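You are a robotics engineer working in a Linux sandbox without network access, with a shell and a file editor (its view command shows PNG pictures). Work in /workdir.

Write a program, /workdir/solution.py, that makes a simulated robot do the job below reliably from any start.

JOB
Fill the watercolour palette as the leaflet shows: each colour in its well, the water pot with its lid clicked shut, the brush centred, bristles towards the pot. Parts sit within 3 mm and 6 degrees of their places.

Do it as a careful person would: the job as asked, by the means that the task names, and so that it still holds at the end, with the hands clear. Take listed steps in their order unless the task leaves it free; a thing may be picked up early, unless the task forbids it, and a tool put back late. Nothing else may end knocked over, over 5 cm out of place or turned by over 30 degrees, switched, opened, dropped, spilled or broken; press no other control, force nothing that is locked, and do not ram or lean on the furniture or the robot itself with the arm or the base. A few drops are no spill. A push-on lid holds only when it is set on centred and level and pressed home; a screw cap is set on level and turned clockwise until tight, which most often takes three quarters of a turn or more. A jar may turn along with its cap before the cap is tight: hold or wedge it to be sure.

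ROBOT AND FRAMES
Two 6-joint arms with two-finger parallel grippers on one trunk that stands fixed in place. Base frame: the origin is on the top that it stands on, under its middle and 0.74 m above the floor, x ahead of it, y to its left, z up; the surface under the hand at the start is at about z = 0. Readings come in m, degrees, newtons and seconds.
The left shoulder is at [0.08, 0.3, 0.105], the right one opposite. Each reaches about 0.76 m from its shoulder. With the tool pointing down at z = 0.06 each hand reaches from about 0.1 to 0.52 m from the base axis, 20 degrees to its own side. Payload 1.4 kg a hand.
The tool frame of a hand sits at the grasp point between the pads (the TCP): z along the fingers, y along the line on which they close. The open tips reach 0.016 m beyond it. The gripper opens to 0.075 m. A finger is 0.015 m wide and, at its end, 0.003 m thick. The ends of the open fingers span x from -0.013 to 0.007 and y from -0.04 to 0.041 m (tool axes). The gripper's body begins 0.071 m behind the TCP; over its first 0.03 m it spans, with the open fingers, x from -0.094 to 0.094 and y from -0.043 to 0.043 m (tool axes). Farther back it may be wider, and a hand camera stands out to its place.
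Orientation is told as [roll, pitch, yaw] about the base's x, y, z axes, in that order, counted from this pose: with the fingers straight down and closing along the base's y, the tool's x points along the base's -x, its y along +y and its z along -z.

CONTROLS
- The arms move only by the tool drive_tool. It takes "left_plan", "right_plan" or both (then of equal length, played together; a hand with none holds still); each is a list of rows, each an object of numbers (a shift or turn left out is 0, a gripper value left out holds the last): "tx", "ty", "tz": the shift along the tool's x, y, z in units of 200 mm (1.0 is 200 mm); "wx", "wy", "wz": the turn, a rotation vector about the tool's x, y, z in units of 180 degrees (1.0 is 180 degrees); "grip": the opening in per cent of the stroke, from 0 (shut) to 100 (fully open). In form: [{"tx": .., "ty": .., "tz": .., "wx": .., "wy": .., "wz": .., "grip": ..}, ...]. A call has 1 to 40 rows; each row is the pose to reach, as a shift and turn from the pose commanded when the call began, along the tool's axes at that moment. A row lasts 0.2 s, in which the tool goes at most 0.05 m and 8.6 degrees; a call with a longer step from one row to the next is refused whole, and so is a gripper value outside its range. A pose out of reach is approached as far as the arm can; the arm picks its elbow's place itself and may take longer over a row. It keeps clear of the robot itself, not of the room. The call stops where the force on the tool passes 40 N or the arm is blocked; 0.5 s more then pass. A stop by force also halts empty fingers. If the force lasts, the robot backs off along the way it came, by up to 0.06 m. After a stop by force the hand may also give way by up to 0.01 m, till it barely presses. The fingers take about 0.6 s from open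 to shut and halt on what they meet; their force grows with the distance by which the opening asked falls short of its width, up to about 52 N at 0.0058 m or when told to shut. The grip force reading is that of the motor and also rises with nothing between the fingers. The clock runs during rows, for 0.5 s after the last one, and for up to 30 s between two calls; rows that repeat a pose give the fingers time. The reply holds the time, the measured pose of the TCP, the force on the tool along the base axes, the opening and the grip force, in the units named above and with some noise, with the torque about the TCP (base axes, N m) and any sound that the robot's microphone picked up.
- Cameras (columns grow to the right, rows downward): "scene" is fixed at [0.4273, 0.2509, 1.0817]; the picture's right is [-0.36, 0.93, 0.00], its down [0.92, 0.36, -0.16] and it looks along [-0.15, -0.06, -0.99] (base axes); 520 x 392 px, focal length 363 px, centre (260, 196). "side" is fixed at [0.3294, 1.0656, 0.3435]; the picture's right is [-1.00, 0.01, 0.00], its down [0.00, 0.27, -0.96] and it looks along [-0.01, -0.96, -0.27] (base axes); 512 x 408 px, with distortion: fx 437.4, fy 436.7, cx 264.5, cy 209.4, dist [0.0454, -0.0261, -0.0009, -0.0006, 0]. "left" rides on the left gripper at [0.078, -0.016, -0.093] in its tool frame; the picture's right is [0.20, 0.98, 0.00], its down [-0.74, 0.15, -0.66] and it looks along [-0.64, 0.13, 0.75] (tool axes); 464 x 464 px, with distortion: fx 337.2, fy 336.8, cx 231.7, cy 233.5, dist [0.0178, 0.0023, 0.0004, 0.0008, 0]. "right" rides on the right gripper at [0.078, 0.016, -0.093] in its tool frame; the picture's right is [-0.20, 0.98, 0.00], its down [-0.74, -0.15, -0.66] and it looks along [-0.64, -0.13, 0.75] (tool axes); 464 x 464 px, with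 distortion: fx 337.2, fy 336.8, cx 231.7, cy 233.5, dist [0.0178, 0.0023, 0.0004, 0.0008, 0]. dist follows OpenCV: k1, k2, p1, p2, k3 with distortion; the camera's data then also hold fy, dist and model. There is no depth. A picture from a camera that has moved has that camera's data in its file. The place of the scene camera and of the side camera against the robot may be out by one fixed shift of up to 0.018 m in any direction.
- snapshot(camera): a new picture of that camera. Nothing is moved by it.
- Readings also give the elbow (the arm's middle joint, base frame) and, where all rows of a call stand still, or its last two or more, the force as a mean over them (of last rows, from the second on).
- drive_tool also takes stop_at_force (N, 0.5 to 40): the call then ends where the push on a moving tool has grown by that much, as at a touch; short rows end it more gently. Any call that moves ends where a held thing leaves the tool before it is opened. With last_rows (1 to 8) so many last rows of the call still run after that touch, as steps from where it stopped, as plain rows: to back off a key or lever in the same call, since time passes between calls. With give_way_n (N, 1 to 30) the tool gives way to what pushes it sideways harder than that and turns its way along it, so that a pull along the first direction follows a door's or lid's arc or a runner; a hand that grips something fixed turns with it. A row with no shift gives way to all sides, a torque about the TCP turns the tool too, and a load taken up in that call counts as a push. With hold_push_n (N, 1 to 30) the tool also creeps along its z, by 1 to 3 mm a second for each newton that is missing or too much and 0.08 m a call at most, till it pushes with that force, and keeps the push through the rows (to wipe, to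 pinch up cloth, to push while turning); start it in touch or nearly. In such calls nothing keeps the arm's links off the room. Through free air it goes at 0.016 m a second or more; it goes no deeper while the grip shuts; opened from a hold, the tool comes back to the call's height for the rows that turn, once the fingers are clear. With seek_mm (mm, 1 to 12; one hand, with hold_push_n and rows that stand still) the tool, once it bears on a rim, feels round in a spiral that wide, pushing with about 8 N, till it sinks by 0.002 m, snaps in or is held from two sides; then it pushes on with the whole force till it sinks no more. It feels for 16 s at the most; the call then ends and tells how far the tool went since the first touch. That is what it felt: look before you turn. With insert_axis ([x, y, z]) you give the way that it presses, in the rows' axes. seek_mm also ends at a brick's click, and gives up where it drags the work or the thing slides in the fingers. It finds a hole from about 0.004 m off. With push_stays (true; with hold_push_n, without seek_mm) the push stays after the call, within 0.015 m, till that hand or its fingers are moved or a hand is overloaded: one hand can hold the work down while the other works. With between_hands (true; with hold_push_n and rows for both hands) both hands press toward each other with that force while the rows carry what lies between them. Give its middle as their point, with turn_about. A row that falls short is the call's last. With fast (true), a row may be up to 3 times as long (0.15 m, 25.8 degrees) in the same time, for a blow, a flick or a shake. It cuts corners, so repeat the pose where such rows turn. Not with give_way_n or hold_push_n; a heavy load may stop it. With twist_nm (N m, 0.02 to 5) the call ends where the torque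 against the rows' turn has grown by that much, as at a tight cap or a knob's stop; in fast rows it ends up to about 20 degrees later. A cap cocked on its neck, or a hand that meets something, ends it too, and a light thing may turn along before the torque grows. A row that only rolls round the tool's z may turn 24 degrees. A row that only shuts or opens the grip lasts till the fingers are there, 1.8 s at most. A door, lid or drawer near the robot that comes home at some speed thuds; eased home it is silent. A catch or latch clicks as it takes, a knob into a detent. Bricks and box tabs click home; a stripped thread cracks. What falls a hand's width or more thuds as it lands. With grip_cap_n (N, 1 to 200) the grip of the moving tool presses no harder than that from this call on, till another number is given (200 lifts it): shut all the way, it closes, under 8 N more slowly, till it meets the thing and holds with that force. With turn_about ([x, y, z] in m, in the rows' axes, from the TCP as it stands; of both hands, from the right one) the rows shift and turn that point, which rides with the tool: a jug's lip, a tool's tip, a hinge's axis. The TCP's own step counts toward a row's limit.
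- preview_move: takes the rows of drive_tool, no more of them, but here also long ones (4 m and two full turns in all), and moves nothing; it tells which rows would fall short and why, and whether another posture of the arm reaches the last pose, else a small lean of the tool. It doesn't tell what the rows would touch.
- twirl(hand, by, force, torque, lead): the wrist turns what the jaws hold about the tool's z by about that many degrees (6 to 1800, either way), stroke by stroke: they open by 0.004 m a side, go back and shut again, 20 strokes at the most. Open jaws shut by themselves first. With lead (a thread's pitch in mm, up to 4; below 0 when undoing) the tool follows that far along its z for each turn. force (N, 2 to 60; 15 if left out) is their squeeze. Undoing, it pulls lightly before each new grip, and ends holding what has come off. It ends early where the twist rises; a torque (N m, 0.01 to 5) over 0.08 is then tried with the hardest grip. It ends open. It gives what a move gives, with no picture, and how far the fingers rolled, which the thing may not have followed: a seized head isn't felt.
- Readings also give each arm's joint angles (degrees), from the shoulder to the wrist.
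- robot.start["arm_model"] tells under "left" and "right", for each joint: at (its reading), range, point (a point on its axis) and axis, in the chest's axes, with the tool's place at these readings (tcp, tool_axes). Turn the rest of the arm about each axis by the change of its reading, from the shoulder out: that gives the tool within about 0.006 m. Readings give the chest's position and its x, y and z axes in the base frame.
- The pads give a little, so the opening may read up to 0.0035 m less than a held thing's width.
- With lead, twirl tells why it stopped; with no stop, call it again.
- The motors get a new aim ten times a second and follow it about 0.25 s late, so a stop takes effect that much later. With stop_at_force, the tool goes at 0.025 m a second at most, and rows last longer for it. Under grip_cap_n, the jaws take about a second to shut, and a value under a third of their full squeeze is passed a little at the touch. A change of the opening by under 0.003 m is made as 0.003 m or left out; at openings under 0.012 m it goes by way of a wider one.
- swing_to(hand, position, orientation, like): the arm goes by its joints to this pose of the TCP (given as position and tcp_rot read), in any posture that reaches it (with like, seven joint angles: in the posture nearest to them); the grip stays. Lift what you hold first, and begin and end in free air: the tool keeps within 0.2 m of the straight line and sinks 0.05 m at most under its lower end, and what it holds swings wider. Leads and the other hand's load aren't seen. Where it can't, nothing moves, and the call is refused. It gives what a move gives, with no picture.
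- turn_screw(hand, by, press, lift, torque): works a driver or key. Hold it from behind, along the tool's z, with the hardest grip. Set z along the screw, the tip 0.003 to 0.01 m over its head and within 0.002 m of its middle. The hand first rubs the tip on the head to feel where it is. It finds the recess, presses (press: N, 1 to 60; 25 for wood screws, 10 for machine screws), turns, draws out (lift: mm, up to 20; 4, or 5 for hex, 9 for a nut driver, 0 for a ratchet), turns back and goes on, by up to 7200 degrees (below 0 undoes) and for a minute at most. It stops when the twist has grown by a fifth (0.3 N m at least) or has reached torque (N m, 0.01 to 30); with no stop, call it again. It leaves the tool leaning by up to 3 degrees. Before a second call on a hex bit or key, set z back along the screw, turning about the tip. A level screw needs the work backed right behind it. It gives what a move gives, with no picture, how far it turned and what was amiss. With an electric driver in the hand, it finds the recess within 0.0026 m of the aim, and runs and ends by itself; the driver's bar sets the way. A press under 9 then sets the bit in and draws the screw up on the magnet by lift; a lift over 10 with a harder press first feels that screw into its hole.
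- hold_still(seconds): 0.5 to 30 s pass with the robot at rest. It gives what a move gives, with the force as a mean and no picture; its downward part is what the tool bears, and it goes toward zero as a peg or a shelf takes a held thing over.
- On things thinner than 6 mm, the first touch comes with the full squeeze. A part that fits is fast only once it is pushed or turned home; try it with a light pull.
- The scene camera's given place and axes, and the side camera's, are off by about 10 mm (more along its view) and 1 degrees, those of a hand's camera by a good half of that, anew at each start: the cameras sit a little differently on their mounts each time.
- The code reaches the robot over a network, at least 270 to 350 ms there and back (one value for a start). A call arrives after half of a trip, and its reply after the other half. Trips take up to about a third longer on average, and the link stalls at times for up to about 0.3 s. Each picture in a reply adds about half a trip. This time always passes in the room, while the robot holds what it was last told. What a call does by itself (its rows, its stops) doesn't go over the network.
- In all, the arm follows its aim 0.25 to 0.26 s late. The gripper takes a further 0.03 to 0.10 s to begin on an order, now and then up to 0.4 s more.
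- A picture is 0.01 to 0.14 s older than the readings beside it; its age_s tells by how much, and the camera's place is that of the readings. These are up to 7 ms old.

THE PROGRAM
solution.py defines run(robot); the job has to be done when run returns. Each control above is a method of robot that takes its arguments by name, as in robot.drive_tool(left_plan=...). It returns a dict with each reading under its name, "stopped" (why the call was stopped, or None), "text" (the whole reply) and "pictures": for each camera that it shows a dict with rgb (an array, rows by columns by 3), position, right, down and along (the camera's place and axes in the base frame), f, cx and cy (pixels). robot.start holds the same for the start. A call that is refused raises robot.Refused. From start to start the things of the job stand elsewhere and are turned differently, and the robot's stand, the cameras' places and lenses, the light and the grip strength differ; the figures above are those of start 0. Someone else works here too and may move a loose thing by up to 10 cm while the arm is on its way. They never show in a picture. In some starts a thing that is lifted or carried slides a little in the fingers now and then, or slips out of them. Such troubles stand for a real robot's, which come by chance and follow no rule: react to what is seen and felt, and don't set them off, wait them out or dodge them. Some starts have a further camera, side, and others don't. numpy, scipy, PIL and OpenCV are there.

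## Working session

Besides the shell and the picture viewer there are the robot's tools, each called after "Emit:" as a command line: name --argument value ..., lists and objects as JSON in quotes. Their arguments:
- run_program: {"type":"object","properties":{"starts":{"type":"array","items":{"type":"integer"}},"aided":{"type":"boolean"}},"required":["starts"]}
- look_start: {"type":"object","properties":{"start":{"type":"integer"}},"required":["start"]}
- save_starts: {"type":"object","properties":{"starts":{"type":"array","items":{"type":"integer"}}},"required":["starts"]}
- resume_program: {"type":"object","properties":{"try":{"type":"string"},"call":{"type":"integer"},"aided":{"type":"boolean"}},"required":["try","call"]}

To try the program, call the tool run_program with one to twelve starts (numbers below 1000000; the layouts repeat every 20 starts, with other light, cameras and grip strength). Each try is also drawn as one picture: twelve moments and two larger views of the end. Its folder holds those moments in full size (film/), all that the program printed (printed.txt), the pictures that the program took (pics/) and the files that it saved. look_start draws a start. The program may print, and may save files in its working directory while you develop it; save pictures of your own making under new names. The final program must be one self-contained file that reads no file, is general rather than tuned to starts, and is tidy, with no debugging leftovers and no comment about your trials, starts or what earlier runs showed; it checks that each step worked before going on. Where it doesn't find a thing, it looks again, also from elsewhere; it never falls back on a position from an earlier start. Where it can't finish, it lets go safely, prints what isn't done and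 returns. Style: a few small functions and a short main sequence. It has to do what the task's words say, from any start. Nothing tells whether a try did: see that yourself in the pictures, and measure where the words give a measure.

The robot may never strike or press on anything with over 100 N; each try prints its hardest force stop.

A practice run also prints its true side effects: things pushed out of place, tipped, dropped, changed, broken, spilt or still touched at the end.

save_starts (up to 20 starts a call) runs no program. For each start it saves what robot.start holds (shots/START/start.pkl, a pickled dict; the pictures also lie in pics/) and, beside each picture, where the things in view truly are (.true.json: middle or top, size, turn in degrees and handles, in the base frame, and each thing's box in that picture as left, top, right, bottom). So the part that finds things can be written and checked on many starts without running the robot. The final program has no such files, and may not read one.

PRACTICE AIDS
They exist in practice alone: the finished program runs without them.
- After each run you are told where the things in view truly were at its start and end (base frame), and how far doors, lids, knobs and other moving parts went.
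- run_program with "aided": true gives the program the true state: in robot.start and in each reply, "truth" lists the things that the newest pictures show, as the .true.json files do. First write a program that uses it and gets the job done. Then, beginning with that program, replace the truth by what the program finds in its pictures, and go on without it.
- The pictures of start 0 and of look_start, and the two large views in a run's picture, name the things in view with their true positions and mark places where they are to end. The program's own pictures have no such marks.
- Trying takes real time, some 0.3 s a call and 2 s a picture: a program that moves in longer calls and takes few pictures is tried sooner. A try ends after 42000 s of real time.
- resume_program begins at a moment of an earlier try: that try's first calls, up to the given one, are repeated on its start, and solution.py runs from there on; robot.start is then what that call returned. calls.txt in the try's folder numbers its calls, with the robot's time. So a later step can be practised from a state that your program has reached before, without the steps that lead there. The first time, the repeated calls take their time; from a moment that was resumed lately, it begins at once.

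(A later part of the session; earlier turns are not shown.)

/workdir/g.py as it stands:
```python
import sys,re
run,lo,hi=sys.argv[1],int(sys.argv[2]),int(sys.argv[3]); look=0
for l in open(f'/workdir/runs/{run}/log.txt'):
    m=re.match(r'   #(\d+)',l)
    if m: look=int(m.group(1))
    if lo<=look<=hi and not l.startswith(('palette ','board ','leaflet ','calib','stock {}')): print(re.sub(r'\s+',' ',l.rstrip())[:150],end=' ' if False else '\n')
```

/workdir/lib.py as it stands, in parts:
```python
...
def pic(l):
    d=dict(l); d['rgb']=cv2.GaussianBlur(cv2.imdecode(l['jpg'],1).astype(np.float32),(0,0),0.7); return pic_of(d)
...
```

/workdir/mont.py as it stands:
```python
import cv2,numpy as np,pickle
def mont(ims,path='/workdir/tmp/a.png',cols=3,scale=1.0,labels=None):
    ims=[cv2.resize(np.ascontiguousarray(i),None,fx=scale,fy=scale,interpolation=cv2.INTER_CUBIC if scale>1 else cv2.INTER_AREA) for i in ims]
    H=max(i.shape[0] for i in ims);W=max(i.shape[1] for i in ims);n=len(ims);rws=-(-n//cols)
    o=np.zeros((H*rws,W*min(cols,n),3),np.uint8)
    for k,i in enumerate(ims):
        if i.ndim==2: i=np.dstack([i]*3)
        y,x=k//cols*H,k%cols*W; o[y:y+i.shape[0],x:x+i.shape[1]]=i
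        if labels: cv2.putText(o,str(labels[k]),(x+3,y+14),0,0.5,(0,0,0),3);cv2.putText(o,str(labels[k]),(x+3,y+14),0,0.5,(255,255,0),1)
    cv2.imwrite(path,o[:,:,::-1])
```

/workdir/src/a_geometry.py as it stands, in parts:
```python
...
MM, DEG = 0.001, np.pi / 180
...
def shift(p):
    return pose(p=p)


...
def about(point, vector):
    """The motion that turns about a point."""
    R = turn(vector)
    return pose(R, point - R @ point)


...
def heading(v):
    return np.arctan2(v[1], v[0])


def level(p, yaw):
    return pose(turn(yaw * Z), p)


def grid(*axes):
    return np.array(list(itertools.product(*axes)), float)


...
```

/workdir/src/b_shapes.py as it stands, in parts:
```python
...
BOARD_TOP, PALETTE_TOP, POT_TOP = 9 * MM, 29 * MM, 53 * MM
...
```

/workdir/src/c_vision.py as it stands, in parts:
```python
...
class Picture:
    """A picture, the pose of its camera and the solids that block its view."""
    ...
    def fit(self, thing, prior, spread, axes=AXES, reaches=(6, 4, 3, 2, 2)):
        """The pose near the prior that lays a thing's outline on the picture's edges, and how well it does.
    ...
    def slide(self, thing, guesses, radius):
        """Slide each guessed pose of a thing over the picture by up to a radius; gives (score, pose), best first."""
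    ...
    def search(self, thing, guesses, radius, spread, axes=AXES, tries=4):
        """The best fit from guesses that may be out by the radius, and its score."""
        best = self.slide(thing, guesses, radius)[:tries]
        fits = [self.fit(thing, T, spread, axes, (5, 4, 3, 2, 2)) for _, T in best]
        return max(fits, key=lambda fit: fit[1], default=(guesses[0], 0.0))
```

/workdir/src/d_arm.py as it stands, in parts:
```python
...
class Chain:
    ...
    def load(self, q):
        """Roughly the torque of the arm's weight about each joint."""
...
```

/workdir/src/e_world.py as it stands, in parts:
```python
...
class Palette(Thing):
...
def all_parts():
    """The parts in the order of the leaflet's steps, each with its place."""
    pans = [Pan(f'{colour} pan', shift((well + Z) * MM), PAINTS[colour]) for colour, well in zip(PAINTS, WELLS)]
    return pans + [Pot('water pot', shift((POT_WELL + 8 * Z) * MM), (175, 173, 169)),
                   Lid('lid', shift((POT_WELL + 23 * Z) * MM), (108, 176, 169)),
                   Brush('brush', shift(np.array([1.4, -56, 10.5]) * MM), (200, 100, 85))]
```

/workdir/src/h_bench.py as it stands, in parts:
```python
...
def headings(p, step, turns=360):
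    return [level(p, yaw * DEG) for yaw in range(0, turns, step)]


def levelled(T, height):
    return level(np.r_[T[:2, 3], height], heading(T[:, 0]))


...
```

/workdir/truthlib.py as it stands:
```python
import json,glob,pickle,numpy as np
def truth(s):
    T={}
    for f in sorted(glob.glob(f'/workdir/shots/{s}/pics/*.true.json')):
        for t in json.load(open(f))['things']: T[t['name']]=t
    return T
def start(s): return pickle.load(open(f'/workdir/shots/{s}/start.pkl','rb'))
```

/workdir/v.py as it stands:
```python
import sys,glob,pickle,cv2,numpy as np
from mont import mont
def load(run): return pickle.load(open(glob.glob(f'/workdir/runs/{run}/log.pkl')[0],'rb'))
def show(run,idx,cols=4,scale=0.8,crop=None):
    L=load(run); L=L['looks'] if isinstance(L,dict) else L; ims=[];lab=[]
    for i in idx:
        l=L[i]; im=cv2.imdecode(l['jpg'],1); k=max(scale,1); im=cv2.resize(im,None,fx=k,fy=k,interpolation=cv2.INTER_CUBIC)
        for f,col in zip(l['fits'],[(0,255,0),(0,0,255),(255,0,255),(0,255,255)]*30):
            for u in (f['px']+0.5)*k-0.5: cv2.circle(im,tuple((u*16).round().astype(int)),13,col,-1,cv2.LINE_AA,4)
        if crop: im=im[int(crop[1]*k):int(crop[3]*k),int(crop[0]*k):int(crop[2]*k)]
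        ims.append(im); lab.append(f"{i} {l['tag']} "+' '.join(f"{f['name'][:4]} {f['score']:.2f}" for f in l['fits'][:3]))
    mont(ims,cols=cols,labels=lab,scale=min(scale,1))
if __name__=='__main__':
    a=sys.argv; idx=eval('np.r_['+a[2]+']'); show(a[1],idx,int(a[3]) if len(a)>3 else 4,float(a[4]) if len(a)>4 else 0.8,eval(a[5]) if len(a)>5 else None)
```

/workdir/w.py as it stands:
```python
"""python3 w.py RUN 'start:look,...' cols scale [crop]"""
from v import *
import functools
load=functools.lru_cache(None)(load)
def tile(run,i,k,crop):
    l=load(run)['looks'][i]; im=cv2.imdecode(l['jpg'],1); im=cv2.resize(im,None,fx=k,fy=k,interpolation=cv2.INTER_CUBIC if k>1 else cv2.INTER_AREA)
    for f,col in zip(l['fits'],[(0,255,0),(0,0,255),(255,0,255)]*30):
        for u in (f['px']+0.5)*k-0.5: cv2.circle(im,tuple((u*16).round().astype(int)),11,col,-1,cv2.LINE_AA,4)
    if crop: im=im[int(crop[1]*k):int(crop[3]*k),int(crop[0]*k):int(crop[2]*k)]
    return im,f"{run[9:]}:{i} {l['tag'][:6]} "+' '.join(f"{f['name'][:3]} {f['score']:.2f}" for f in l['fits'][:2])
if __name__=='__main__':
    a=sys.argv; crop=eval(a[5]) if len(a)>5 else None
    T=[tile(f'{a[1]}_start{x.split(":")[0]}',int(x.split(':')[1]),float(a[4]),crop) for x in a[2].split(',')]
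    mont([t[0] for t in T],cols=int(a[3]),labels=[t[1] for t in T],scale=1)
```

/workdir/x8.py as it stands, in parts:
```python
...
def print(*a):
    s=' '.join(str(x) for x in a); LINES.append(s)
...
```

View /workdir/tmp/a.png

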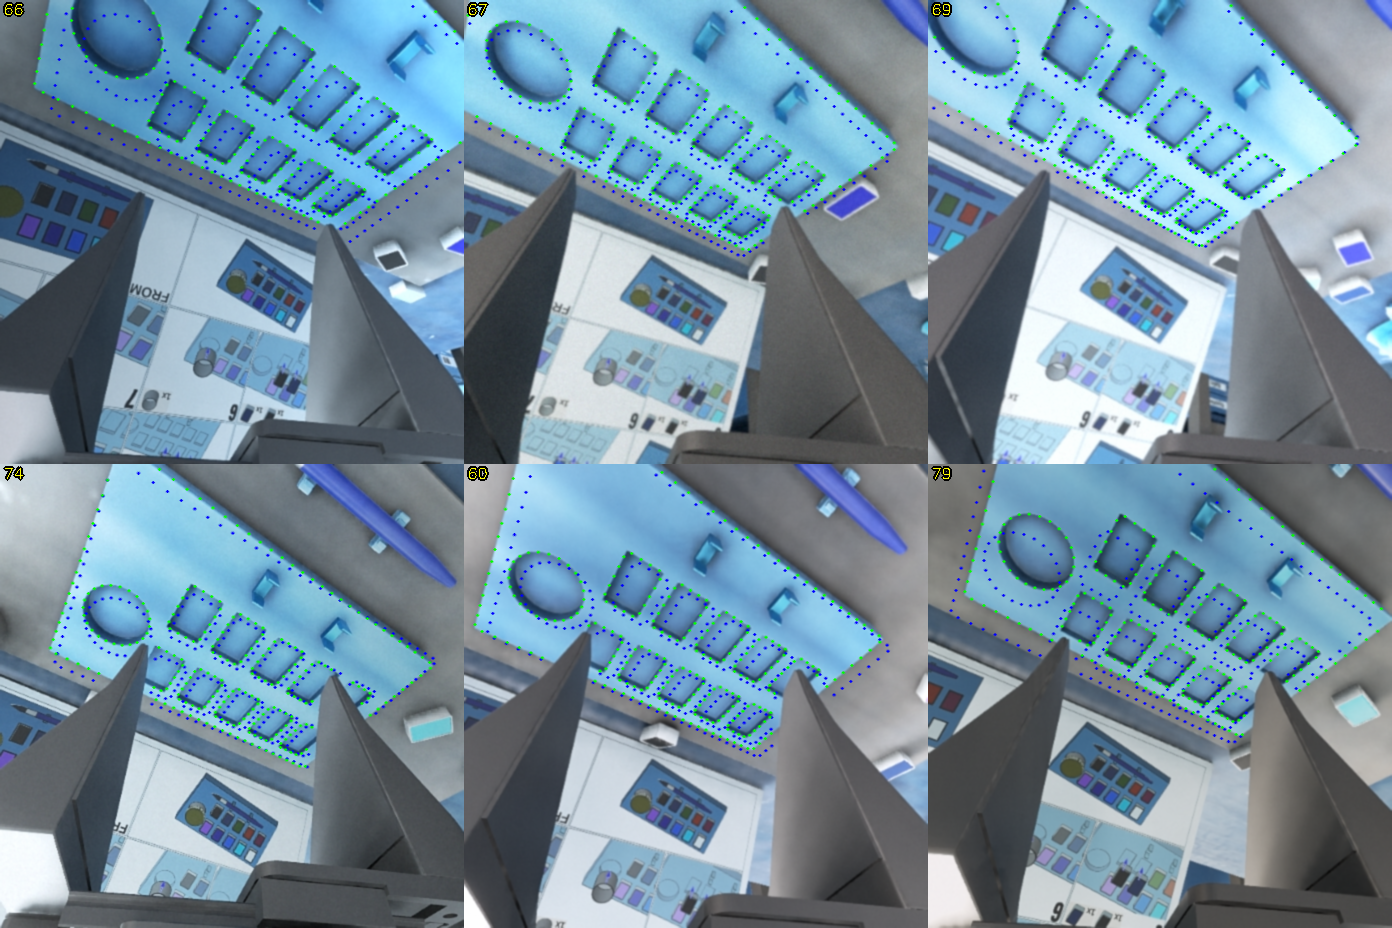

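```bash
cd /workdir && cat > t58.py <<'EOF'
from lib import *
import json
from PIL import Image
def scene_of(d):
    f=sorted(glob.glob(d+'/pics/*_scene.json'))[1]; j=json.load(open(f)); j['rgb']=np.array(Image.open(f[:-4]+'png').convert('RGB')); return Picture(j)
pal=Palette(all_parts())
if __name__=='__main__':
  for d in sorted(glob.glob('runs/020_start*'))+sorted(glob.glob('runs/019_start*')):
    run=d.split('/')[-1]; sc=scene_of(d)
    T,s0=sc.search(pal,headings((0.35,0.15,PALETTE_TOP),3),0.25,(30,30,25,1,1,2),tries=12); P=levelled(T,PALETTE_TOP)
    L=load(run); p=pic(L['looks'][1 if '020' in run else 0])
    guesses=[shift(up*Z)@about(P[:3,3],yaw*DEG*Z)@P for yaw,up in grid(range(-6,7,2),(-0.01,0,0.01))]
    sl=p.slide(pal,guesses,0.05)
    F,s=p.search(pal,guesses,0.05,(20,20,20,4,4,4))
    print(run,T[:3,3]*1000,round(heading(T[:,0])/DEG,1),'eye',sc.eye,'fit',F[:3,3]*1000,round(s,2),[round(float(x[0]),2) for x in sl[:4]])
EOF
python3 t58.py
```

```text
020_start60 [354.14 170.93  42.37] -136.1 eye [0.47 0.17 1.43] fit [368.64 159.39  27.17] 0.86 [0.33, 0.32, 0.29, 0.28]
020_start62 [390.6  179.58  30.21] -134.8 eye [0.24 0.62 1.39] fit [381.72 170.51  27.31] 0.87 [0.55, 0.48, 0.47, 0.4]
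020_start63 [384.5  171.86  41.7 ] -135.3 eye [0.03 0.26 1.04] fit [369.39 164.07  26.53] 0.84 [0.39, 0.39, 0.36, 0.32]
020_start65 [360.59 147.23  37.  ] -134.7 eye [0.68 0.25 1.03] fit [367.09 179.91  26.36] 0.85 [0.4, 0.39, 0.37, 0.37]
020_start66 [397.95 126.01  57.67] -134.5 eye [0.26 0.47 1.07] fit [399.41 126.28  22.92] 0.29 [0.21, 0.2, 0.2, 0.19]
020_start67 [388.92 173.59  48.25] -137.1 eye [0.83 0.01 1.32] fit [395.31 193.67  26.86] 0.62 [0.33, 0.32, 0.31, 0.3]
020_start69 [405.11 173.27  34.63] -135.1 eye [0.51 0.27 1.05] fit [398.07 187.84  27.8 ] 0.6 [0.3, 0.3, 0.3, 0.3]
020_start71 [364.99 173.71  42.64] -134.2 eye [ 0.42 -0.19  0.99] fit [368.11 163.92  27.07] 0.84 [0.52, 0.52, 0.43, 0.41]
020_start73 [387.21 163.92  31.76] -134.5 eye [0.58 0.22 1.08] fit [374.56 153.26  28.66] 0.88 [0.35, 0.32, 0.32, 0.3]
020_start74 [335.8  162.97  36.03] -135.4 eye [0.13 0.52 1.35] fit [344.98 137.99  26.65] 0.63 [0.31, 0.28, 0.26, 0.25]
020_start77 [325.81 229.04  51.03] 38.9 eye [0.04 0.6  1.36] fit [304.72 200.26  25.81] 0.88 [0.36, 0.32, 0.31, 0.31]
020_start79 [371.2  162.02  37.49] -134.6 eye [0.17 0.14 1.11] fit [370.13 173.69  27.16] 0.86 [0.5, 0.48, 0.45, 0.41]
019_start21 [382.14 160.76  38.81] -135.7 eye [0.24 0.49 1.07] fit [388.35 169.63  27.55] 0.88 [0.52, 0.47, 0.42, 0.41]
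019_start24 [339.91 137.18  58.22] -135.3 eye [0.5  0.25 1.39] fit [352.87 133.16  26.46] 0.87 [0.32, 0.29, 0.29, 0.29]
019_start25 [388.74 176.99  35.2 ] -134.5 eye [0.83 0.18 1.36] fit [391.08 202.39  25.69] 0.66 [0.32, 0.32, 0.3, 0.29]
019_start27 [371.33 185.87  49.2 ] -137.2 eye [0.86 0.13 1.32] fit [371.05 168.34  27.17] 0.86 [0.46, 0.43, 0.42, 0.42]
019_start28 [382.62 181.72  37.71] -135.2 eye [0.02 0.48 1.41] fit [369.44 163.57  26.81] 0.88 [0.43, 0.39, 0.37, 0.35]
019_start29 [371.02 175.96  53.35] -135.5 eye [0.74 0.06 1.36] fit [372.   162.61  27.61] 0.88 [0.5, 0.46, 0.43, 0.41]
019_start30 [379.24 157.59  52.57] -135.5 eye [0.27 0.47 1.08] fit [369.2  163.97  27.2 ] 0.84 [0.46, 0.44, 0.36, 0.36]
019_start31 [385.19 161.93  37.58] -134.7 eye [0.35 0.08 1.06] fit [367.06 163.82  26.63] 0.79 [0.27, 0.26, 0.26, 0.25]
019_start32 [383.01 148.17  34.32] -133.7 eye [0.6  0.15 1.42] fit [368.82 155.07  26.77] 0.89 [0.38, 0.38, 0.34, 0.33]
019_start35 [375.4  163.7   55.41] -125.3 eye [0.15 0.4  1.08] fit [374.95 178.63  26.35] 0.86 [0.43, 0.4, 0.4, 0.35]
019_start36 [382.19 160.71  54.11] -134.9 eye [0.39 0.39 1.43] fit [390.68 154.46  29.84] 0.84 [0.55, 0.46, 0.43, 0.39]
019_start38 [360.32 133.1   44.86] -134.3 eye [0.59 0.04 1.39] fit [371.53 156.35  28.48] 0.83 [0.34, 0.32, 0.32, 0.29]
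```

```bash
cd /workdir && cat > t59.py <<'EOF'
from lib import *
from multiprocessing import Pool
pal=Palette(all_parts())
def find(p,P):
    guesses=[shift((x,y,0))@about(P[:3,3],yaw*DEG*Z)@P for x,y,yaw in grid(*[np.arange(-60,61,15)*MM]*2,(-4,0,4))]
    return p.search(pal,guesses,0.025,(20,20,20,4,4,4),tries=8)
def job(d):
    run=d.split('/')[-1]; L=load(run); k0=1 if '020' in run else 0; out=[]; rng=np.random.default_rng(1); t0=time.time()
    P0=level((0.375,0.163,PALETTE_TOP),-135*DEG)
    if run[-2:] in('77',): P0=level((0.32,0.194,PALETTE_TOP),38*DEG)
    if run[-2:] in('35',): P0=level((0.375,0.175,PALETTE_TOP),-125*DEG)
    for k in range(k0,k0+7):
        p=pic(L['looks'][k]); R,s0=find(p,P0); bad=0
        for i in range(2):
            a=rng.uniform(0,7); P=shift(np.array([np.cos(a),np.sin(a),0])*0.05)@about(P0[:3,3],rng.normal()*1.5*DEG*Z)@P0
            F,s=find(p,P); bad+=norm(F[:3,3]-R[:3,3])>0.004
        alias=max(p.fit(pal,R@shift(x*36*MM*X),(20,20,20,4,4,4))[1] for x in(-1,1))
        out.append(f'{s0:.2f}/{alias:.2f}'+'!'*int(bad))
    return run,' '.join(out),round(time.time()-t0)
if __name__=='__main__':
    for r in Pool(2).imap(job,sorted(glob.glob('runs/020_start*'))+sorted(glob.glob('runs/019_start*'))): print(*r,flush=True)
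EOF
time python3 t59.py; sed -n 15,30p runs/020_start66/calls.txt
```

```text
020_start60 0.86/0.63 0.85/0.81 0.86/0.68 0.83/0.66 0.86/0.70 0.86/0.73 0.83/0.67 8
020_start62 0.87/0.66 0.86/0.81 0.86/0.66 0.85/0.66 0.86/0.71 0.87/0.74 0.84/0.69 8
020_start63 0.84/0.63 0.86/0.82 0.85/0.69 0.85/0.68 0.86/0.70 0.88/0.76 0.84/0.67 8
020_start65 0.85/0.60 0.85/0.80 0.84/0.66 0.82/0.65 0.83/0.70 0.85/0.73 0.83/0.65 8
020_start66 0.87/0.68 0.86/0.79 0.84/0.72 0.85/0.66 0.85/0.71 0.86/0.73 0.86/0.72 8
020_start67 0.82/0.65 0.85/0.78 0.81/0.72 0.80/0.67 0.82/0.77 0.87/0.77 0.82/0.69 8
020_start69 0.83/0.68 0.83/0.76 0.79/0.72 0.76/0.64 0.82/0.76 0.83/0.72 0.81/0.68 8
020_start71 0.84/0.65 0.83/0.80 0.82/0.68 0.80/0.68 0.85/0.70 0.86/0.74 0.84/0.70 8
020_start73 0.88/0.67 0.85/0.80 0.84/0.65 0.85/0.65 0.87/0.70 0.86/0.73 0.85/0.72 8
020_start74 0.88/0.66 0.88/0.72 0.89/0.68 0.87/0.63 0.89/0.70 0.87/0.71 0.86/0.70 9
020_start77 0.88/0.69 0.84/0.69 0.85/0.68 0.86/0.77 0.85/0.70 0.86/0.71 0.83/0.68 8
020_start79 0.86/0.64 0.86/0.79 0.86/0.67 0.84/0.63 0.87/0.71 0.85/0.73 0.81/0.66 8
019_start21 0.88/0.67 0.87/0.81 0.86/0.67 0.84/0.63 0.85/0.73 0.87/0.73 0.87/0.70 8
019_start24 0.87/0.66 0.87/0.82 0.85/0.69 0.84/0.69 0.88/0.73 0.88/0.75 0.85/0.68 8
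019_start25 0.87/0.68 0.85/0.76 0.83/0.75 0.79/0.62 0.86/0.71 0.87/0.74 0.83/0.64 8
019_start27 0.86/0.64 0.85/0.82 0.83/0.66 0.81/0.63 0.84/0.68 0.87/0.74 0.84/0.68 8
019_start28 0.88/0.68 0.88/0.83 0.86/0.69 0.87/0.73 0.89/0.73 0.88/0.74 0.87/0.69 8
019_start29 0.88/0.65 0.87/0.81 0.85/0.65 0.85/0.67 0.87/0.71 0.86/0.72 0.85/0.71 8
019_start30 0.84/0.62 0.83/0.78 0.83/0.64 0.81/0.64 0.83/0.70 0.84/0.72 0.82/0.69 8
019_start31 0.79/0.61 0.76/0.73 0.80/0.62 0.78/0.65 0.78/0.65 0.78/0.68 0.79/0.68 8
019_start32 0.89/0.69 0.87/0.83 0.86/0.69 0.83/0.69 0.88/0.67 0.89/0.75 0.86/0.65 7
019_start35 0.86/0.62 0.86/0.82 0.82/0.67 0.80/0.68 0.87/0.67 0.87/0.75 0.82/0.62 7
019_start36 0.84/0.62 0.85/0.81 0.84/0.69 0.83/0.68 0.85/0.69 0.87/0.75 0.83/0.65 8
019_start38 0.83/0.59 0.82/0.78 0.82/0.64 0.81/0.67 0.82/0.68 0.84/0.72 0.83/0.65 8
15 30.8 s snapshot
16 34.6 s drive_tool
17 34.9 s snapshot
18 40.7 s drive_tool
19 41.0 s snapshot
20 42.2 s swing_to
21 43.5 s swing_to
real	1m38.437s
user	3m9.047s
sys	0m1.725s
```

```bash
cd /workdir && python3 g.py 020_start77 143 221 | cut -c1-130 | head -120
```

```text
 #143 sees brush 0.55 [ 0.1 0.2 -1.4 0. 2.2 -0.7]
 mismatch 0.4
take brush 8.7 (1, 0, (0, 0), 0, 20)
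 #144 sees brush 0.63 [-4.5 0.3 -3.3 0. -1.9 -1.7]
 mismatch 0.8
 #145 sees brush 0.76 [-9.4 0.2 0.7 -0. -5.6 0.6]
 mismatch 0.7
attempt: things lie otherwise than they seemed
 #146 sees brush 0.83 [ 0.1 0.1 -0.4 -0. 0.2 -0.1]
 mismatch 0.4
take brush 11.5 (1, 0, (0, 0), 0, 20)
 #147 sees brush 0.81 [-0.6 0. -0.5 -0. 0.1 0.2]
 mismatch 0.4
 #148 sees brush 0.76 [ 0.5 0.1 0.3 0. 0.1 -0.2]
 mismatch 0.9
 #149 sees brush 0.73 [-0.3 -0.2 0.1 0. 0. 0.1]
 mismatch 0.9
 #150 sees brush 0.74 [ 0.1 0.2 -0. 0. 0.1 -0. ]
 mismatch 1.2
 #151 check_held brush 0.83 [-0.6 0.6 -0.2 0. -0.4 0.1]
way in 7.3
 #152 check_held brush 0.76 [-0.1 -0. 0.2 -0. 0.4 -0. ]
 #152 check_palette palette 0.63 [ 1.3 -2.2 -1.1 -0.3 -0.2 -0.3]
 #153 check_held brush 0.69 [-0. 0.1 0. 0. 0.1 -0. ] in palette [-1.9 -2.1 15.2]
 #153 check_palette palette 0.58 [ 0.6 0.3 -0.3 -0. 0.2 0.3]
 #154 check_held brush 0.68 [ 0. 0. 0.1 0. 0. -0. ] in palette [-1.9 -1.3 15.3]
 #154 check_palette palette 0.56 [-0.2 -0.2 0.5 -0. -0.3 0.1]
 #155 check_held brush 0.71 [-0.1 0. 0.1 0. 0.5 -0.1] in palette [-1.1 -1.3 16.3]
 #155 check_palette palette 0.56 [ 0.3 -0.1 -0.3 -0. 0.1 -0.1]
 height 2.2
 #156 check_palette palette 0.58 [-1.1 0. 0.2 -0.2 0. -0.2]
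 #156 sees brush 0.74 [-2.3 -0.3 1.5 -0. -0. 0.1] in palette [-2.3 -0.3 1.5]
 mismatch 1.1
home? brush [-2.3 -0.3 1.5 -0.1 -0.2 0.1]
 #157 check_palette palette 0.75 [ 0.6 1.1 0.5 0.4 -0.3 0.5]
 #157 sees brush 0.71 [-1.4 -1.4 -1.2 0. -0.6 0.3] in palette [-1.4 -1.4 -1.2]
 mismatch 0.5
home? brush [-1.4 -1.4 -1.2 -0.5 0.1 0.3]
attempt: the brush does not sit in its place
 #158 sees brush 0.77 [ 0.5 1. -0.3 0. -0.9 -0.7] in palette [-1. -0.3 -1.6]
 mismatch 1.1
take brush 12.5 (1, 0, (0, 0), 0, 20)
 #159 sees brush 0.69 [-1.5 -1.9 -0.9 -0. 3.4 -0.4] in palette [-2.4 -2.3 -2.4]
 mismatch 0.7
 #160 sees brush 0.57 [-0.3 0.7 3.5 -0. 0.4 0.5] in palette [-2.7 -1.6 1.1]
 mismatch 1.3
 #161 sees brush 0.54 [0.4 0.2 0.4 0. 0.2 0. ] in palette [-2.3 -1.3 1.5]
 mismatch 1.6
 #162 sees brush 0.58 [-0.9 -0.3 0. 0. 0.1 -0.1] in palette [-3.2 -1.6 1.5]
 mismatch 1.1
 #163 check_held brush 0.70 [ 0.6 0.5 -0.3 -0. -0. -0.1] in palette [-3.7 -2.3 23.1]
way in 10.3
 #164 check_held brush 0.75 [0. 0. 0.1 0. 0. 0. ]
 #164 check_palette palette 0.60 [-0.3 -1.4 -0.1 -0.3 0.1 -0.5]
 #165 check_held brush 0.69 [-0. 0. 0.1 0. 0.2 0. ] in palette [-2.7 -2.1 17.8]
 #165 check_palette palette 0.59 [ 0.4 0.1 -0.1 0. 0.2 0.2]
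 #166 check_held brush 0.71 [-0. 0. 0.1 -0. 0.2 -0. ] in palette [-2.3 -1.9 18.6]
 #166 check_palette palette 0.59 [-0.2 0.1 -0.4 -0. 0.1 -0.1]
 #167 check_held brush 0.69 [ 0. 0. -0.1 0. -0.1 0. ] in palette [-2.3 -1.6 19.1]
 #167 check_palette palette 0.61 [0.3 0. 0.1 0. 0. 0.1]
 height 1.7
 #168 check_palette palette 0.62 [-0.3 -0.3 0.3 -0.2 -0.2 -0.1]
 #168 sees brush 0.74 [-3.5 -0.4 0.6 -0. 0.3 0.1] in palette [-3.5 -0.4 0.6]
 mismatch 0.9
home? brush [-3.5 -0.4 0.6 -0. -0.1 0.1]
 #169 check_palette palette 0.76 [-0. 1.3 0.2 0.4 -0.1 0.4]
 #169 sees brush 0.71 [-2.3 -1.2 -0.8 0. -0.3 0.3] in palette [-2.3 -1.2 -0.8]
 mismatch 0.5
home? brush [-2.3 -1.2 -0.8 -0.5 0. 0.3]
attempt: the brush does not sit in its place
 #170 sees brush 0.70 [-1.3 -0.1 -0.4 -0. -0.1 -0.3] in palette [-3.5 -1.3 -1.3]
 mismatch 0.8
take brush 19.3 (1, 0, (0, 0), 0, 20)
 #171 sees brush 0.77 [-1.3 -0.7 -0.9 0. 1.9 -0.5] in palette [-4.8 -2. -2.2]
 mismatch 0.6
 #172 sees brush 0.63 [0.1 0.2 0.1 0. 1.9 0.1] in palette [-4.7 -1.8 -2. ]
 mismatch 1.0
 #173 sees brush 0.57 [-0.7 -0.1 -2.1 -0. 3. -0. ] in palette [-5.4 -1.9 -4.2]
 mismatch 0.9
 #174 sees brush 0.58 [-0.4 -0.3 0.3 -0. 2.9 -0.1] in palette [-5.8 -2.2 -3.8]
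 mismatch 1.3
 #175 check_held brush 0.68 [1.3 0. 1.3 0. 1. 0.1] in palette [-7.1 -3. 18.3]
way in 13.4
 #176 check_held brush 0.70 [ 1.5 0.4 2.8 -0. -1.8 0.3]
 #176 check_palette palette 0.61 [ 0.4 -1.2 -0.1 -0.4 0. -0.4]
 #177 check_held brush 0.69 [ 0.1 0.1 0.7 0. 0.2 -0.1] in palette [-1.8 -1.4 18.2]
 #177 check_palette palette 0.62 [-0.3 -0.3 -0. -0. 0.2 0. ]
 #178 check_held brush 0.76 [-0. 0. 0.4 0. 0.5 -0.1] in palette [-2.2 -1.5 18. ]
 #178 check_palette palette 0.60 [ 0.2 -0. -0.2 -0. 0. 0.1]
 #179 check_held brush 0.72 [-0. 0.1 0.1 0. 0.1 -0.1] in palette [-1.7 -1.6 19.3]
 #179 check_palette palette 0.62 [ 0.3 0.1 -0.1 -0. 0. 0.1]
 height 1.2
 #180 check_palette palette 0.64 [-0.5 -0.2 0.6 -0.1 -0.2 -0.1]
 #180 sees brush 0.79 [-3.3 -0.8 -1.2 0. 1.1 -0.1] in palette [-3.3 -0.8 -1.2]
 mismatch 0.7
home? brush [-3.3 -0.8 -1.2 0.1 -0. -0.1]
 #181 check_palette palette 0.77 [-0.2 1.4 0.5 0.6 0.1 0.3]
 #181 sees brush 0.71 [-1.4 -1.4 -1.2 0. -0.4 0.3] in palette [-1.4 -1.4 -1.2]
 mismatch 0.6
home? brush [-1.4 -1.4 -1.2 -0.5 -0.1 0.3]
attempt: the brush does not sit in its place
 #182 sees brush 0.80 [-1.3 -0.5 0.7 0. -1.2 0. ] in palette [-2.7 -1.9 -0.5]
 mismatch 0.7
take brush 23.5 (0, 0, (0, 0), 0, 20)
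 #183 sees brush 0.76 [ 1.6 0.7 -0.8 0. -0.6 -0.5] in palette [-1.1 -1.1 -1.2]
 mismatch 0.5
 #184 sees brush 0.59 [-0.1 -0. 0. 0. -0.5 -0.1] in palette [-1.2 -1.2 -1.2]
 mismatch 0.4
 #185 sees brush 0.59 [-0.8 -0.4 0.6 -0. -0.5 0. ] in palette [-2. -1.5 -0.6]
 mismatch 0.5
 #186 sees brush 0.58 [ 0.2 0.1 -0. 0. -0.6 0. ] in palette [-1.8 -1.4 -0.6]
 mismatch 0.5
 #187 check_held brush 0.67 [-1. -0.3 -0.1 0. -1.5 0. ] in palette [-4.3 -1.8 21.4]
way in 15.0
 #188 check_held brush 0.71 [-0.6 -0.2 0.3 -0. -0.6 -0.3]
 #188 check_palette palette 0.71 [-0.4 -0.9 -0.4 -0.5 0.2 -0.1]
 #189 check_held brush 0.70 [ 0.3 0.1 -0.3 -0. -0.3 -0. ] in palette [-1.3 -0.2 17.5]
 #189 check_palette palette 0.70 [-0.7 -0.7 -0.2 -0.1 -0.2 -0.2]
 height 1.2
 #190 check_palette palette 0.70 [ 0.2 0.6 0.3 0. -0.1 0. ]
```

```bash
cd /workdir && cat t22.py; python3 t22.py 020_start77 152 170 | cut -c1-200; python3 g.py 020_start77 190 221 | grep -vE "check_|mismatch" | cut -c1-120
```

```text
from lib import *
import sys
run=sys.argv[1]; st=int(run.split('start')[1])
L=load(run); arm=Arm(FakeRobot(st%20))
lo,hi=int(sys.argv[2]),int(sys.argv[3])
for m in L['moves']:
    if lo<=m['look']<=hi:
        A=arm.chain.forward(m['postures'][-1]); B=arm.chain.forward(m['q1'])
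        print(m['look'],m['tag'],len(m['postures']),'aim',(A[:3,3]*1000).round(0),'err',((B-A)[:3,3]*1000).round(1),'dq',np.degrees(m['q1']-m['postures'][-1]).round(1),'q',np.degrees(m['q1']).round(0),m['f'])
152 travel 31 aim [353. 150.  84.] err [-0.5 -2.4  4. ] dq [ 0.8 -0.3 -0.5  0.3  0.7  1.3] q [  34.   13.   98.   73.   89. -111.] [-0.6, -0.5, 1.1]
153 settle 17 aim [354. 149.  65.] err [-0.5 -2.   1.4] dq [ 0.7  0.3 -0.6  0.5  0.6  0.8] q [  34.   15.  101.   69.   89. -111.] [-0.2, -0.7, 0.5]
154 settle 14 aim [355. 150.  65.] err [-0.7 -1.3  0.8] dq [ 0.5  0.3 -0.5  0.6  0.5  0.4] q [  34.   15.  101.   69.   89. -112.] [0.2, -0.7, -0.1]
155 settle 14 aim [355. 150.  66.] err [-0.5 -1.   1.1] dq [ 0.4  0.3 -0.6  0.6  0.4  0.4] q [  34.   14.  101.   69.   89. -112.] [0.6, -0.8, -0.3]
156 settle 14 aim [355. 150.  66.] err [-1.1 -1.8  2.2] dq [ 0.7  0.2 -0.6  0.7  0.6  0.6] q [  34.   14.  101.   69.   90. -111.] [-3.7, 3.0, -2.6]
156 glide 13 aim [354. 151.  46.] err [-1.3 -1.1  7. ] dq [ 0.6 -0.3 -1.2  1.7  0.6  0.8] q [  34.   15.  104.   66.   90. -111.] [3.0, -3.0, 2.2]
156 grip 2 aim [354. 151.  46.] err [-1.6 -1.5  6.5] dq [ 0.7 -0.2 -1.2  1.7  0.6  0.8] q [  34.   15.  104.   66.   90. -111.] [0.0, -0.1, 1.3]
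156 glide 5 aim [354. 149.  85.] err [-0.8 -2.  -0.6] dq [ 0.6  0.7 -0.6  0.6  0.4  0.5] q [  35.   14.   98.   73.   90. -111.] [-0.6, 1.0, -2.2]
157 travel 18 aim [353. 154. 115.] err [-1.1 -2.4  3.8] dq [ 0.6  0.1 -1.   0.9  0.5  0.6] q [27. 26. 75. 83. 90. -2.] [-1.1, 1.1, -0.8]
158 travel 12 aim [354. 147. 113.] err [-0.9 -3.1  1.4] dq [ 0.9  0.7 -1.3  1.1  0.7  0.3] q [21. 21. 82. 81. 90. 66.] [0.4, -0.5, -0.4]
159 travel 29 aim [352. 149.  77.] err [-1.3 -0.5  1.4] dq [ 0.5  0.2 -0.5  0.7  0.6  0.9] q [  35.   13.  100.   71.   90. -110.] [1.9, -1.7, 0.6]
160 settle 18 aim [352. 147.  53.] err [-0.5 -1.7  1.6] dq [ 0.6  0.2 -0.6  0.6  0.5  0.4] q [  35.   14.  104.   66.   90. -111.] [1.1, -0.3, 0.0]
161 settle 14 aim [352. 148.  49.] err [-1.1 -1.   2.1] dq [ 0.6  0.3 -0.7  0.9  0.5  0.8] q [  35.   15.  105.   65.   90. -110.] [-0.5, -0.1, 0.1]
162 settle 14 aim [352. 148.  50.] err [-1.4 -1.   2.3] dq [ 0.7  0.1 -0.5  0.7  0.8  0.9] q [  35.   14.  105.   65.   90. -110.] [-1.0, 1.4, -0.3]
163 grip 2 aim [352. 148.  50.] err [-1.1 -0.9  2.3] dq [ 0.7  0.  -0.4  0.6  0.7  0.8] q [  35.   14.  105.   65.   90. -110.] [1.2, -0.1, -0.3]
163 glide 3 aim [351. 147.  74.] err [-0.9 -0.1 -0.7] dq [ 0.3  0.3 -0.1  0.3  0.4  0.3] q [  35.   13.  102.   69.   90. -110.] [-0.4, 1.0, -0.7]
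164 travel 2 aim [353. 149.  83.] err [-0.4 -2.5  2.9] dq [ 0.7  0.1 -0.7  0.5  0.5  0.7] q [  35.   13.   99.   72.   91. -110.] [-0.3, 1.4, -0.5]
165 settle 16 aim [353. 148.  67.] err [-0.9 -2.1  1.4] dq [ 0.8  0.3 -0.6  0.6  0.6  0.9] q [  35.   14.  102.   69.   90. -110.] [0.5, -1.1, 0.7]
166 settle 14 aim [353. 148.  67.] err [-0.6 -1.9  2.1] dq [ 0.7  0.4 -0.9  0.9  0.6  0.8] q [  35.   14.  101.   69.   90. -110.] [-0.3, -1.1, -0.1]
167 settle 14 aim [353. 148.  67.] err [-1.3 -1.8  2.3] dq [ 0.8  0.1 -0.6  0.7  0.7  1. ] q [  35.   14.  102.   69.   90. -110.] [0.7, -0.2, 0.7]
168 settle 14 aim [353. 148.  67.] err [-1.6 -1.3  0.8] dq [ 0.7  0.2 -0.4  0.5  0.7  0.7] q [  35.   14.  102.   69.   90. -110.] [-0.7, 0.1, -0.2]
168 glide 12 aim [353. 149.  46.] err [-1.6 -1.8  5.9] dq [ 0.8 -0.  -1.2  1.7  0.7  0.9] q [  35.   15.  104.   66.   90. -111.] [0.3, -0.8, 2.4]
168 grip 2 aim [353. 149.  46.] err [-1.5 -2.   5.7] dq [ 0.9  0.  -1.2  1.6  0.7  1. ] q [  35.   15.  104.   65.   90. -110.] [0.5, 0.6, -0.2]
168 glide 5 aim [352. 146.  85.] err [-0.8 -2.4 -1.3] dq [ 0.7  0.7 -0.4  0.3  0.4  0.4] q [  35.   14.   99.   72.   90. -110.] [-0.1, -0.4, -1.1]
169 travel 18 aim [353. 154. 116.] err [-1.1 -3.1  3.1] dq [ 0.9 -0.1 -0.6  0.5  0.8  0.6] q [27. 26. 75. 83. 90. -2.] [2.7, -0.2, 0.2]
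170 travel 2 aim [351. 153. 115.] err [-1.  -1.3  2. ] dq [ 0.5  0.2 -0.6  0.7  0.7  0.6] q [27. 26. 75. 83. 90. -2.] [1.4, 0.0, 0.6]
 #190 sees brush 0.75 [-0.6 -0. -1.4 0. -0.4 0.1] in palette [-0.6 -0. -1.4]
home? brush [-0.6 -0. -1.4 0.1 -0. 0.1]
== brush True t 1173.3 cpu 102
colours [ 1.5 0.5 -0. -0.4 -0.1 0.1 -0.3 0.4 1.1 -0.4]
 #192 sees white pan 0.92 [ 0.9 -0.5 -1.2 0.9 0.5 0.1] in palette [ 0.9 -0.5 -1.2]
home? white pan [ 0.9 -0.5 -1.2 0.2 -0.3 0.1]
 #192 sees yellow pan 0.91 [ 0.6 0.1 2.3 0.3 -0.6 -0.1] in palette [0.6 0.1 2.3]
home? yellow pan [ 0.6 0.1 2.3 0.1 -0.1 -0.1]
 #192 sees orange pan 0.77 [ 0.1 0.2 0.7 -0.1 -2.4 0.2] in palette [0.1 0.2 0.7]
home? orange pan [ 0.1 0.2 0.7 0. -0.1 0.2]
 #192 sees red pan 0.74 [-0.1 0.3 0.6 -0.3 -0.4 -0. ] in palette [-0.1 0.3 0.6]
home? red pan [-0.1 0.3 0.6 0. -0.1 -0. ]
 #192 sees pink pan 0.78 [-0.2 0.4 1.1 -0.2 -0.1 -0. ] in palette [-0.2 0.4 1.1]
home? pink pan [-0.2 0.4 1.1 0. -0.1 -0. ]
 #192 sees purple pan 0.84 [-0. 0.3 0.9 -0.4 2. 0.5] in palette [-0. 0.3 0.9]
home? purple pan [-0. 0.3 0.9 0. -0.1 0.5]
 #192 sees blue pan 0.82 [-0.4 -0.1 0.9 -0.5 -0.4 -0.1] in palette [-0.4 -0.1 0.9]
home? blue pan [-0.4 -0.1 0.9 0. -0.1 -0.1]
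 #192 sees green pan 0.75 [ 0.5 -0.5 -0.3 -1. -1.9 0.3] in palette [ 0.5 -0.5 -0.3]
home? green pan [ 0.5 -0.5 -0.3 0. -0.1 0.3]
 #192 sees brown pan 0.73 [ 0.2 -0.7 -0.7 -1.7 -1.1 -0.4] in palette [ 0.2 -0.7 -0.7]
home? brown pan [ 0.2 -0.7 -0.7 0. -0.1 -0.4]
 #193 sees black pan 0.72 [ 0.3 -0.7 -0.6 -1.7 -0.3 -0.3] in palette [ 0.3 -0.7 -0.6]
home? black pan [ 0.3 -0.7 -0.6 -0.2 -0.1 -0.3]
 #193 sees brush 0.63 [-0.9 -2.7 -2.2 0. -0.4 0.7] in palette [-0.9 -2.7 -2.2]
home? brush [-0.9 -2.7 -2.2 0. -0.1 0.7]
 #194 sees brush 0.70 [-1.3 -1.4 -1.4 0. -0.3 0.3] in palette [-1.3 -1.4 -1.4]
home? brush [-1.3 -1.4 -1.4 -0.4 -0.1 0.3]
 #195 sees brush 0.73 [-1.8 1. 1.9 -0. -0.3 -0.1] in palette [-3.1 -0.4 0.5]
take brush 6.6 (0, 0, (0, 0), 0, 20)
 #196 sees brush 0.77 [ 2.5 -0. -1.8 0. -0.8 -0.2] in palette [-0.6 -0.5 -1.3]
 #197 sees brush 0.59 [-0.5 0.3 0.6 -0. -0.6 -0. ] in palette [-1.1 -0.1 -0.7]
 #198 sees brush 0.56 [-0.4 -0.5 0.1 0. -0.5 -0.1] in palette [-1.4 -0.6 -0.6]
way in 6.1
 height 0.8
 #203 sees brush 0.76 [-0.3 0.2 -1.4 -0. -0.4 0.3] in palette [-0.3 0.2 -1.4]
home? brush [-0.3 0.2 -1.4 0.2 -0.1 0.3]
== brush True t 1221.7 cpu 104
colours [ 1.5 0.3 -0.2 -0.2 -0.2 0.3 -0.4 0.4 1.1 -0.4]
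 #205 sees white pan 0.92 [ 0.8 -0.7 -0.9 0.8 0.9 -0. ] in palette [ 0.8 -0.7 -0.9]
home? white pan [ 0.8 -0.7 -0.9 0.3 -0.3 -0. ]
 #205 sees yellow pan 0.90 [ 0.6 0.3 2.5 1.6 -1.5 -0.1] in palette [0.6 0.3 2.5]
home? yellow pan [ 0.6 0.3 2.5 0.1 -0. -0.1]
 #205 sees orange pan 0.79 [ 0.1 0.3 1. -0.4 -2.9 0.1] in palette [0.1 0.3 1. ]
home? orange pan [ 0.1 0.3 1. 0.1 -0. 0.1]
 #205 sees red pan 0.71 [-0.3 0.4 0.9 0.3 -0.2 0.3] in palette [-0.3 0.4 0.9]
home? red pan [-0.3 0.4 0.9 0.1 -0. 0.3]
 #205 sees pink pan 0.75 [-0.7 0.3 1.8 -0.3 0.1 -0.1] in palette [-0.7 0.3 1.8]
home? pink pan [-0.7 0.3 1.8 0.1 -0. -0.1]
 #205 sees purple pan 0.83 [-0.2 0.2 0.9 -0.7 2.2 0.3] in palette [-0.2 0.2 0.9]
home? purple pan [-0.2 0.2 0.9 0.1 -0. 0.3]
 #205 sees blue pan 0.82 [-0.5 0.1 1. -0.3 -0.5 -0.1] in palette [-0.5 0.1 1. ]
home? blue pan [-0.5 0.1 1. 0.1 -0. -0.1]
 #205 sees green pan 0.77 [ 0.4 -0.4 -0.4 -1. -1.8 0.2] in palette [ 0.4 -0.4 -0.4]
home? green pan [ 0.4 -0.4 -0.4 0.1 -0. 0.2]
 #205 sees brown pan 0.73 [ 0.2 -0.7 -0.8 -1.6 -1.1 -0.4] in palette [ 0.2 -0.7 -0.8]
home? brown pan [ 0.2 -0.7 -0.8 0.1 -0. -0.4]
 #206 sees black pan 0.71 [ 0.5 -0.7 -0.7 -1.5 -0.8 -0.3] in palette [ 0.5 -0.7 -0.7]
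home? black pan [ 0.5 -0.7 -0.7 -0.1 -0. -0.3]
 #206 sees brush 0.62 [-2.4 -0.8 0.4 -0. -0.5 0.7] in palette [-2.4 -0.8 0.4]
home? brush [-2.4 -0.8 0.4 0.1 -0. 0.7]
 #207 sees brush 0.72 [-2.1 -0.4 0.3 0. -0.4 0.4] in palette [-2.1 -0.4 0.3]
home? brush [-2.1 -0.4 0.3 -0.2 -0.2 0.4]
 #208 sees brush 0.71 [-0.8 -0.6 0.4 -0. -0.3 -0.1] in palette [-2.9 -1. 0.8]
take brush 6.8 (0, 0, (0, 0), 0, 20)
 #209 sees brush 0.76 [ 3. 0.8 -1.7 0. -0.6 -0. ] in palette [ 0. -0.2 -0.9]
 #210 sees brush 0.59 [-0. -0.1 -0.1 0. -0.7 -0. ] in palette [ 0. -0.2 -1. ]
 #211 sees brush 0.59 [-0.7 -0.2 0.4 -0. -0.5 -0.1] in palette [-0.7 -0.5 -0.6]
way in 6.2
 height 0.4
 #217 sees brush 0.77 [-0.9 0.7 -1.6 -0. -0.5 0.3] in palette [-0.9 0.7 -1.6]
home? brush [-0.9 0.7 -1.6 0.2 -0.1 0.3]
== brush True t 1278.1 cpu 107
colours [ 1.5 0.6 0.1 -0.4 -0.1 0.1 -0.1 0.2 1.1 -0.3]
 #219 sees white pan 0.91 [ 0.8 -0.8 -1. 0.3 0.8 -0.1] in palette [ 0.8 -0.8 -1. ]
home? white pan [ 0.8 -0.8 -1. 0.3 -0.2 -0.1]
 #219 sees yellow pan 0.87 [ 0.6 0.3 2.3 0.9 -0.7 0. ] in palette [0.6 0.3 2.3]
home? yellow pan [ 0.6 0.3 2.3 0.1 -0.1 0. ]
 #219 sees orange pan 0.77 [-0. 0.3 1.1 -0.3 -1.9 0.1] in palette [-0. 0.3 1.1]
home? orange pan [-0. 0.3 1.1 0.1 -0.1 0.1]
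 #219 sees red pan 0.72 [-0.1 0.2 0.6 -0.3 -0.3 -0. ] in palette [-0.1 0.2 0.6]
home? red pan [-0.1 0.2 0.6 0.1 -0.1 -0. ]
 #219 sees pink pan 0.78 [-0.3 0.2 1.3 -0.3 -0. -0.1] in palette [-0.3 0.2 1.3]
home? pink pan [-0.3 0.2 1.3 0.1 -0.1 -0.1]
 #219 sees purple pan 0.86 [-0. 0.2 0.9 -0.5 2. 0.3] in palette [-0. 0.2 0.9]
home? purple pan [-0. 0.2 0.9 0.1 -0.1 0.3]
 #219 sees blue pan 0.82 [-0.3 0.1 0.8 -0.2 -0.7 -0.1] in palette [-0.3 0.1 0.8]
home? blue pan [-0.3 0.1 0.8 0.1 -0.1 -0.1]
 #219 sees green pan 0.77 [ 0.4 -0.5 -0.3 -1.5 -1.7 0.2] in palette [ 0.4 -0.5 -0.3]
home? green pan [ 0.4 -0.5 -0.3 0.1 -0.1 0.3]
 #219 sees brown pan 0.74 [ 0.1 -0.7 -0.7 -1.7 -0.5 -0.3] in palette [ 0.1 -0.7 -0.7]
home? brown pan [ 0.1 -0.7 -0.7 0.1 -0.1 -0.3]
 #220 sees black pan 0.72 [ 0.5 -0.7 -0.8 -1.6 -0.7 -0.3] in palette [ 0.5 -0.7 -0.8]
home? black pan [ 0.5 -0.7 -0.8 -0.1 -0.1 -0.3]
 #220 sees brush 0.64 [-1.2 -1.7 -1.7 -0. -0.2 0.5] in palette [-1.2 -1.7 -1.7]
home? brush [-1.2 -1.7 -1.7 0.1 -0.1 0.5]
 #221 sees brush 0.69 [-1.6 -0.9 -1.8 -0. -0.7 0.7] in palette [-1.6 -0.9 -1.8]
home? brush [-1.6 -0.9 -1.8 -0.2 -0.1 0.7]
Not done: brush
```

```bash
cd /workdir && grep -vE "^(palette|board|leaflet|calib|   mismatch|way in)" runs/020_start65/log.txt | awk '/== white/{print; exit} {print}' | sed -E 's/ +/ /g' | grep -v check_palette | cut -c1-170 | head -90
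```

```text
offsets mount 0.7823605938725287
offsets [-0. -0.4 -0.6 -3.5 -1.8 -2. ] 0.0005858126169167163
stock {'white pan': 5.6, 'yellow pan': 9.8, 'orange pan': 7.4, 'red pan': 4.6, 'pink pan': 6.2, 'purple pan': 4.0, 'blue pan': 4.5, 'green pan': 2.6, 'brown pan': 5.4, 'b
 #26 sees white pan 0.80 [ 1.6 -2.2 -0.2 -0.9 0.2 -0.3] 
take white pan 52.2 (1, -65, (-10, 0), 0, 20)
stock {'white pan': 10.3, 'brush': 6.2}
 #51 sees white pan 0.26 [ 1.8 0.3 2.5 6.5 -4.1 4.2] 
attempt: the white pan is not where it was
stock {'white pan': 11.6}
 #74 sees white pan 0.79 [ 0.6 0.1 0.4 -1.4 2.7 -0.1] 
take white pan 1.1 (0, 0, (0, 0), 0, 20)
 #75 sees white pan 0.77 [-0.5 0.4 0.5 0.1 0.7 -0.2] 
attempt: the white pan is not where it was
stock {'white pan': 11.1}
 #97 sees white pan 0.77 [-0.6 2.4 0.1 -0.4 2. 0.2] 
take white pan 1.8 (1, 0, (0, 0), 0, 20)
 #98 sees white pan 0.79 [ 0.6 -0.6 0.7 1.1 1.9 0.4] 
 #99 sees white pan 0.68 [ 0.2 -0.7 -1.2 0.4 -0.5 -0.6] 
 #100 sees white pan 0.66 [-0.1 -1.1 -1.5 0.2 -0.6 -0.8] 
 #101 sees white pan 0.67 [ 0.1 -0.8 -1.3 0.2 -0.4 -0.8] 
 #102 check_held white pan 0.64 [-0.3 -0.7 -1.7 0.2 -0.6 -0.2] 
 #103 check_held white pan 0.60 [ 0.5 0.1 -0.9 0. 0.4 0.2] in palette [-0.6 -0.7 24.6]
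 #104 check_held white pan 0.63 [-0.1 0. 0.3 -0. -0.4 -0. ] in palette [-1.8 0.2 13.9]
 height 0.2
 #105 sees white pan 0.73 [ 0.7 -0.5 1.7 -0.7 -1.8 0.2] in palette [ 0.7 -0.5 1.7]
 #106 sees white pan 0.89 [-0.8 1. -0.8 -0.5 1. 0.9] in palette [-0.8 1. -0.8]
attempt: the white pan does not sit in its place
 #107 sees white pan 0.78 [ 0.2 -0.2 0.6 -2.4 0.3 -0.2] in palette [ 0.2 -0.2 0.6]
attempt: the white pan is not where it was
stock {'white pan': 12.9}
 #152 sees white pan 0.45 [ 3.9 9. -13. -24.3 1.9 -5.2] 
take white pan 35.9 (0, 65, (0, -20), 0, 20)
 #153 sees white pan 0.40 [-16.3 -5.4 -4.7 1.2 -8.9 17.4] 
attempt: the white pan is not where it was
stock {'white pan': 11.4}
 #174 sees white pan 0.54 [-12.2 15.1 -8.1 0.2 -11.8 -0.5] 
take white pan 49.8 (0, -50, (20, 0), 3, 20)
attempt: the arm did not get where it was sent
 #175 sees white pan 0.25 [ 0.8 -0.5 2.2 2.2 -0.3 -0.2] 
attempt: the white pan is not where it was
stock {'white pan': 11.7}
 #222 sees white pan 0.59 [-2.6 1.9 -1.1 -0.5 0.4 1.7] 
take white pan 27.7 (0, -60, (0, 0), 0, 20)
attempt: the white pan is not between the fingers
stock {'white pan': 11.4}
take white pan 36.3 (0, -65, (0, -10), 0, 20)
attempt: the white pan is not between the fingers
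stock {'white pan': 11.4}
 #273 sees white pan 0.37 [-14.4 13.5 -0.7 0.7 -11. -10.1] 
attempt: the white pan is not where it was
stock {'white pan': 11.4}
 #294 sees white pan 0.57 [ 0.5 -0.3 1.2 0. -0.5 -0.1] 
take white pan 41.2 (0, -70, (-10, 0), 3, 20)
attempt: the white pan is not between the fingers
== white pan False t 1995.8 cpu 730 
```

```bash
cd /workdir && python3 w.py 020 '65:26,65:51,65:74,65:75,65:105,65:106,65:107,65:152,65:174,65:222,65:273,65:294' 4 0.75; grep -n "mismatch" runs/020_start65/log.txt | head -20 | tr '\n' ' '; grep -n -A3 "#26 " runs/020_start65/log.txt | cut -c1-200
```

```text
18:   mismatch 0.6 26:   mismatch 0.1 33:   mismatch 3.1 36:   mismatch 7.5 43:   mismatch 4.7 46:   mismatch 4.7 48:   mismatch 15.0 50:   mismatch 15.3 52:   mismatch 15.3 62:   mismatch 13.9 65:   mismatch 12.6 68:   mismatch 12.9 75:   mismatch 0.7 78:   mismatch 0.7 85:   mismatch 2.0 89:   mismatch 2.0 96:   mismatch 0.9 110:   mismatch 2.0 117:   mismatch 0.9 122:   mismatch 0.2 17:   #26 sees white pan 0.80 [ 1.6 -2.2 -0.2 -0.9  0.2 -0.3]  
18-   mismatch 0.6
19-take white pan 52.2 (1, -65, (-10, 0), 0, 20)
20-way in inf
```

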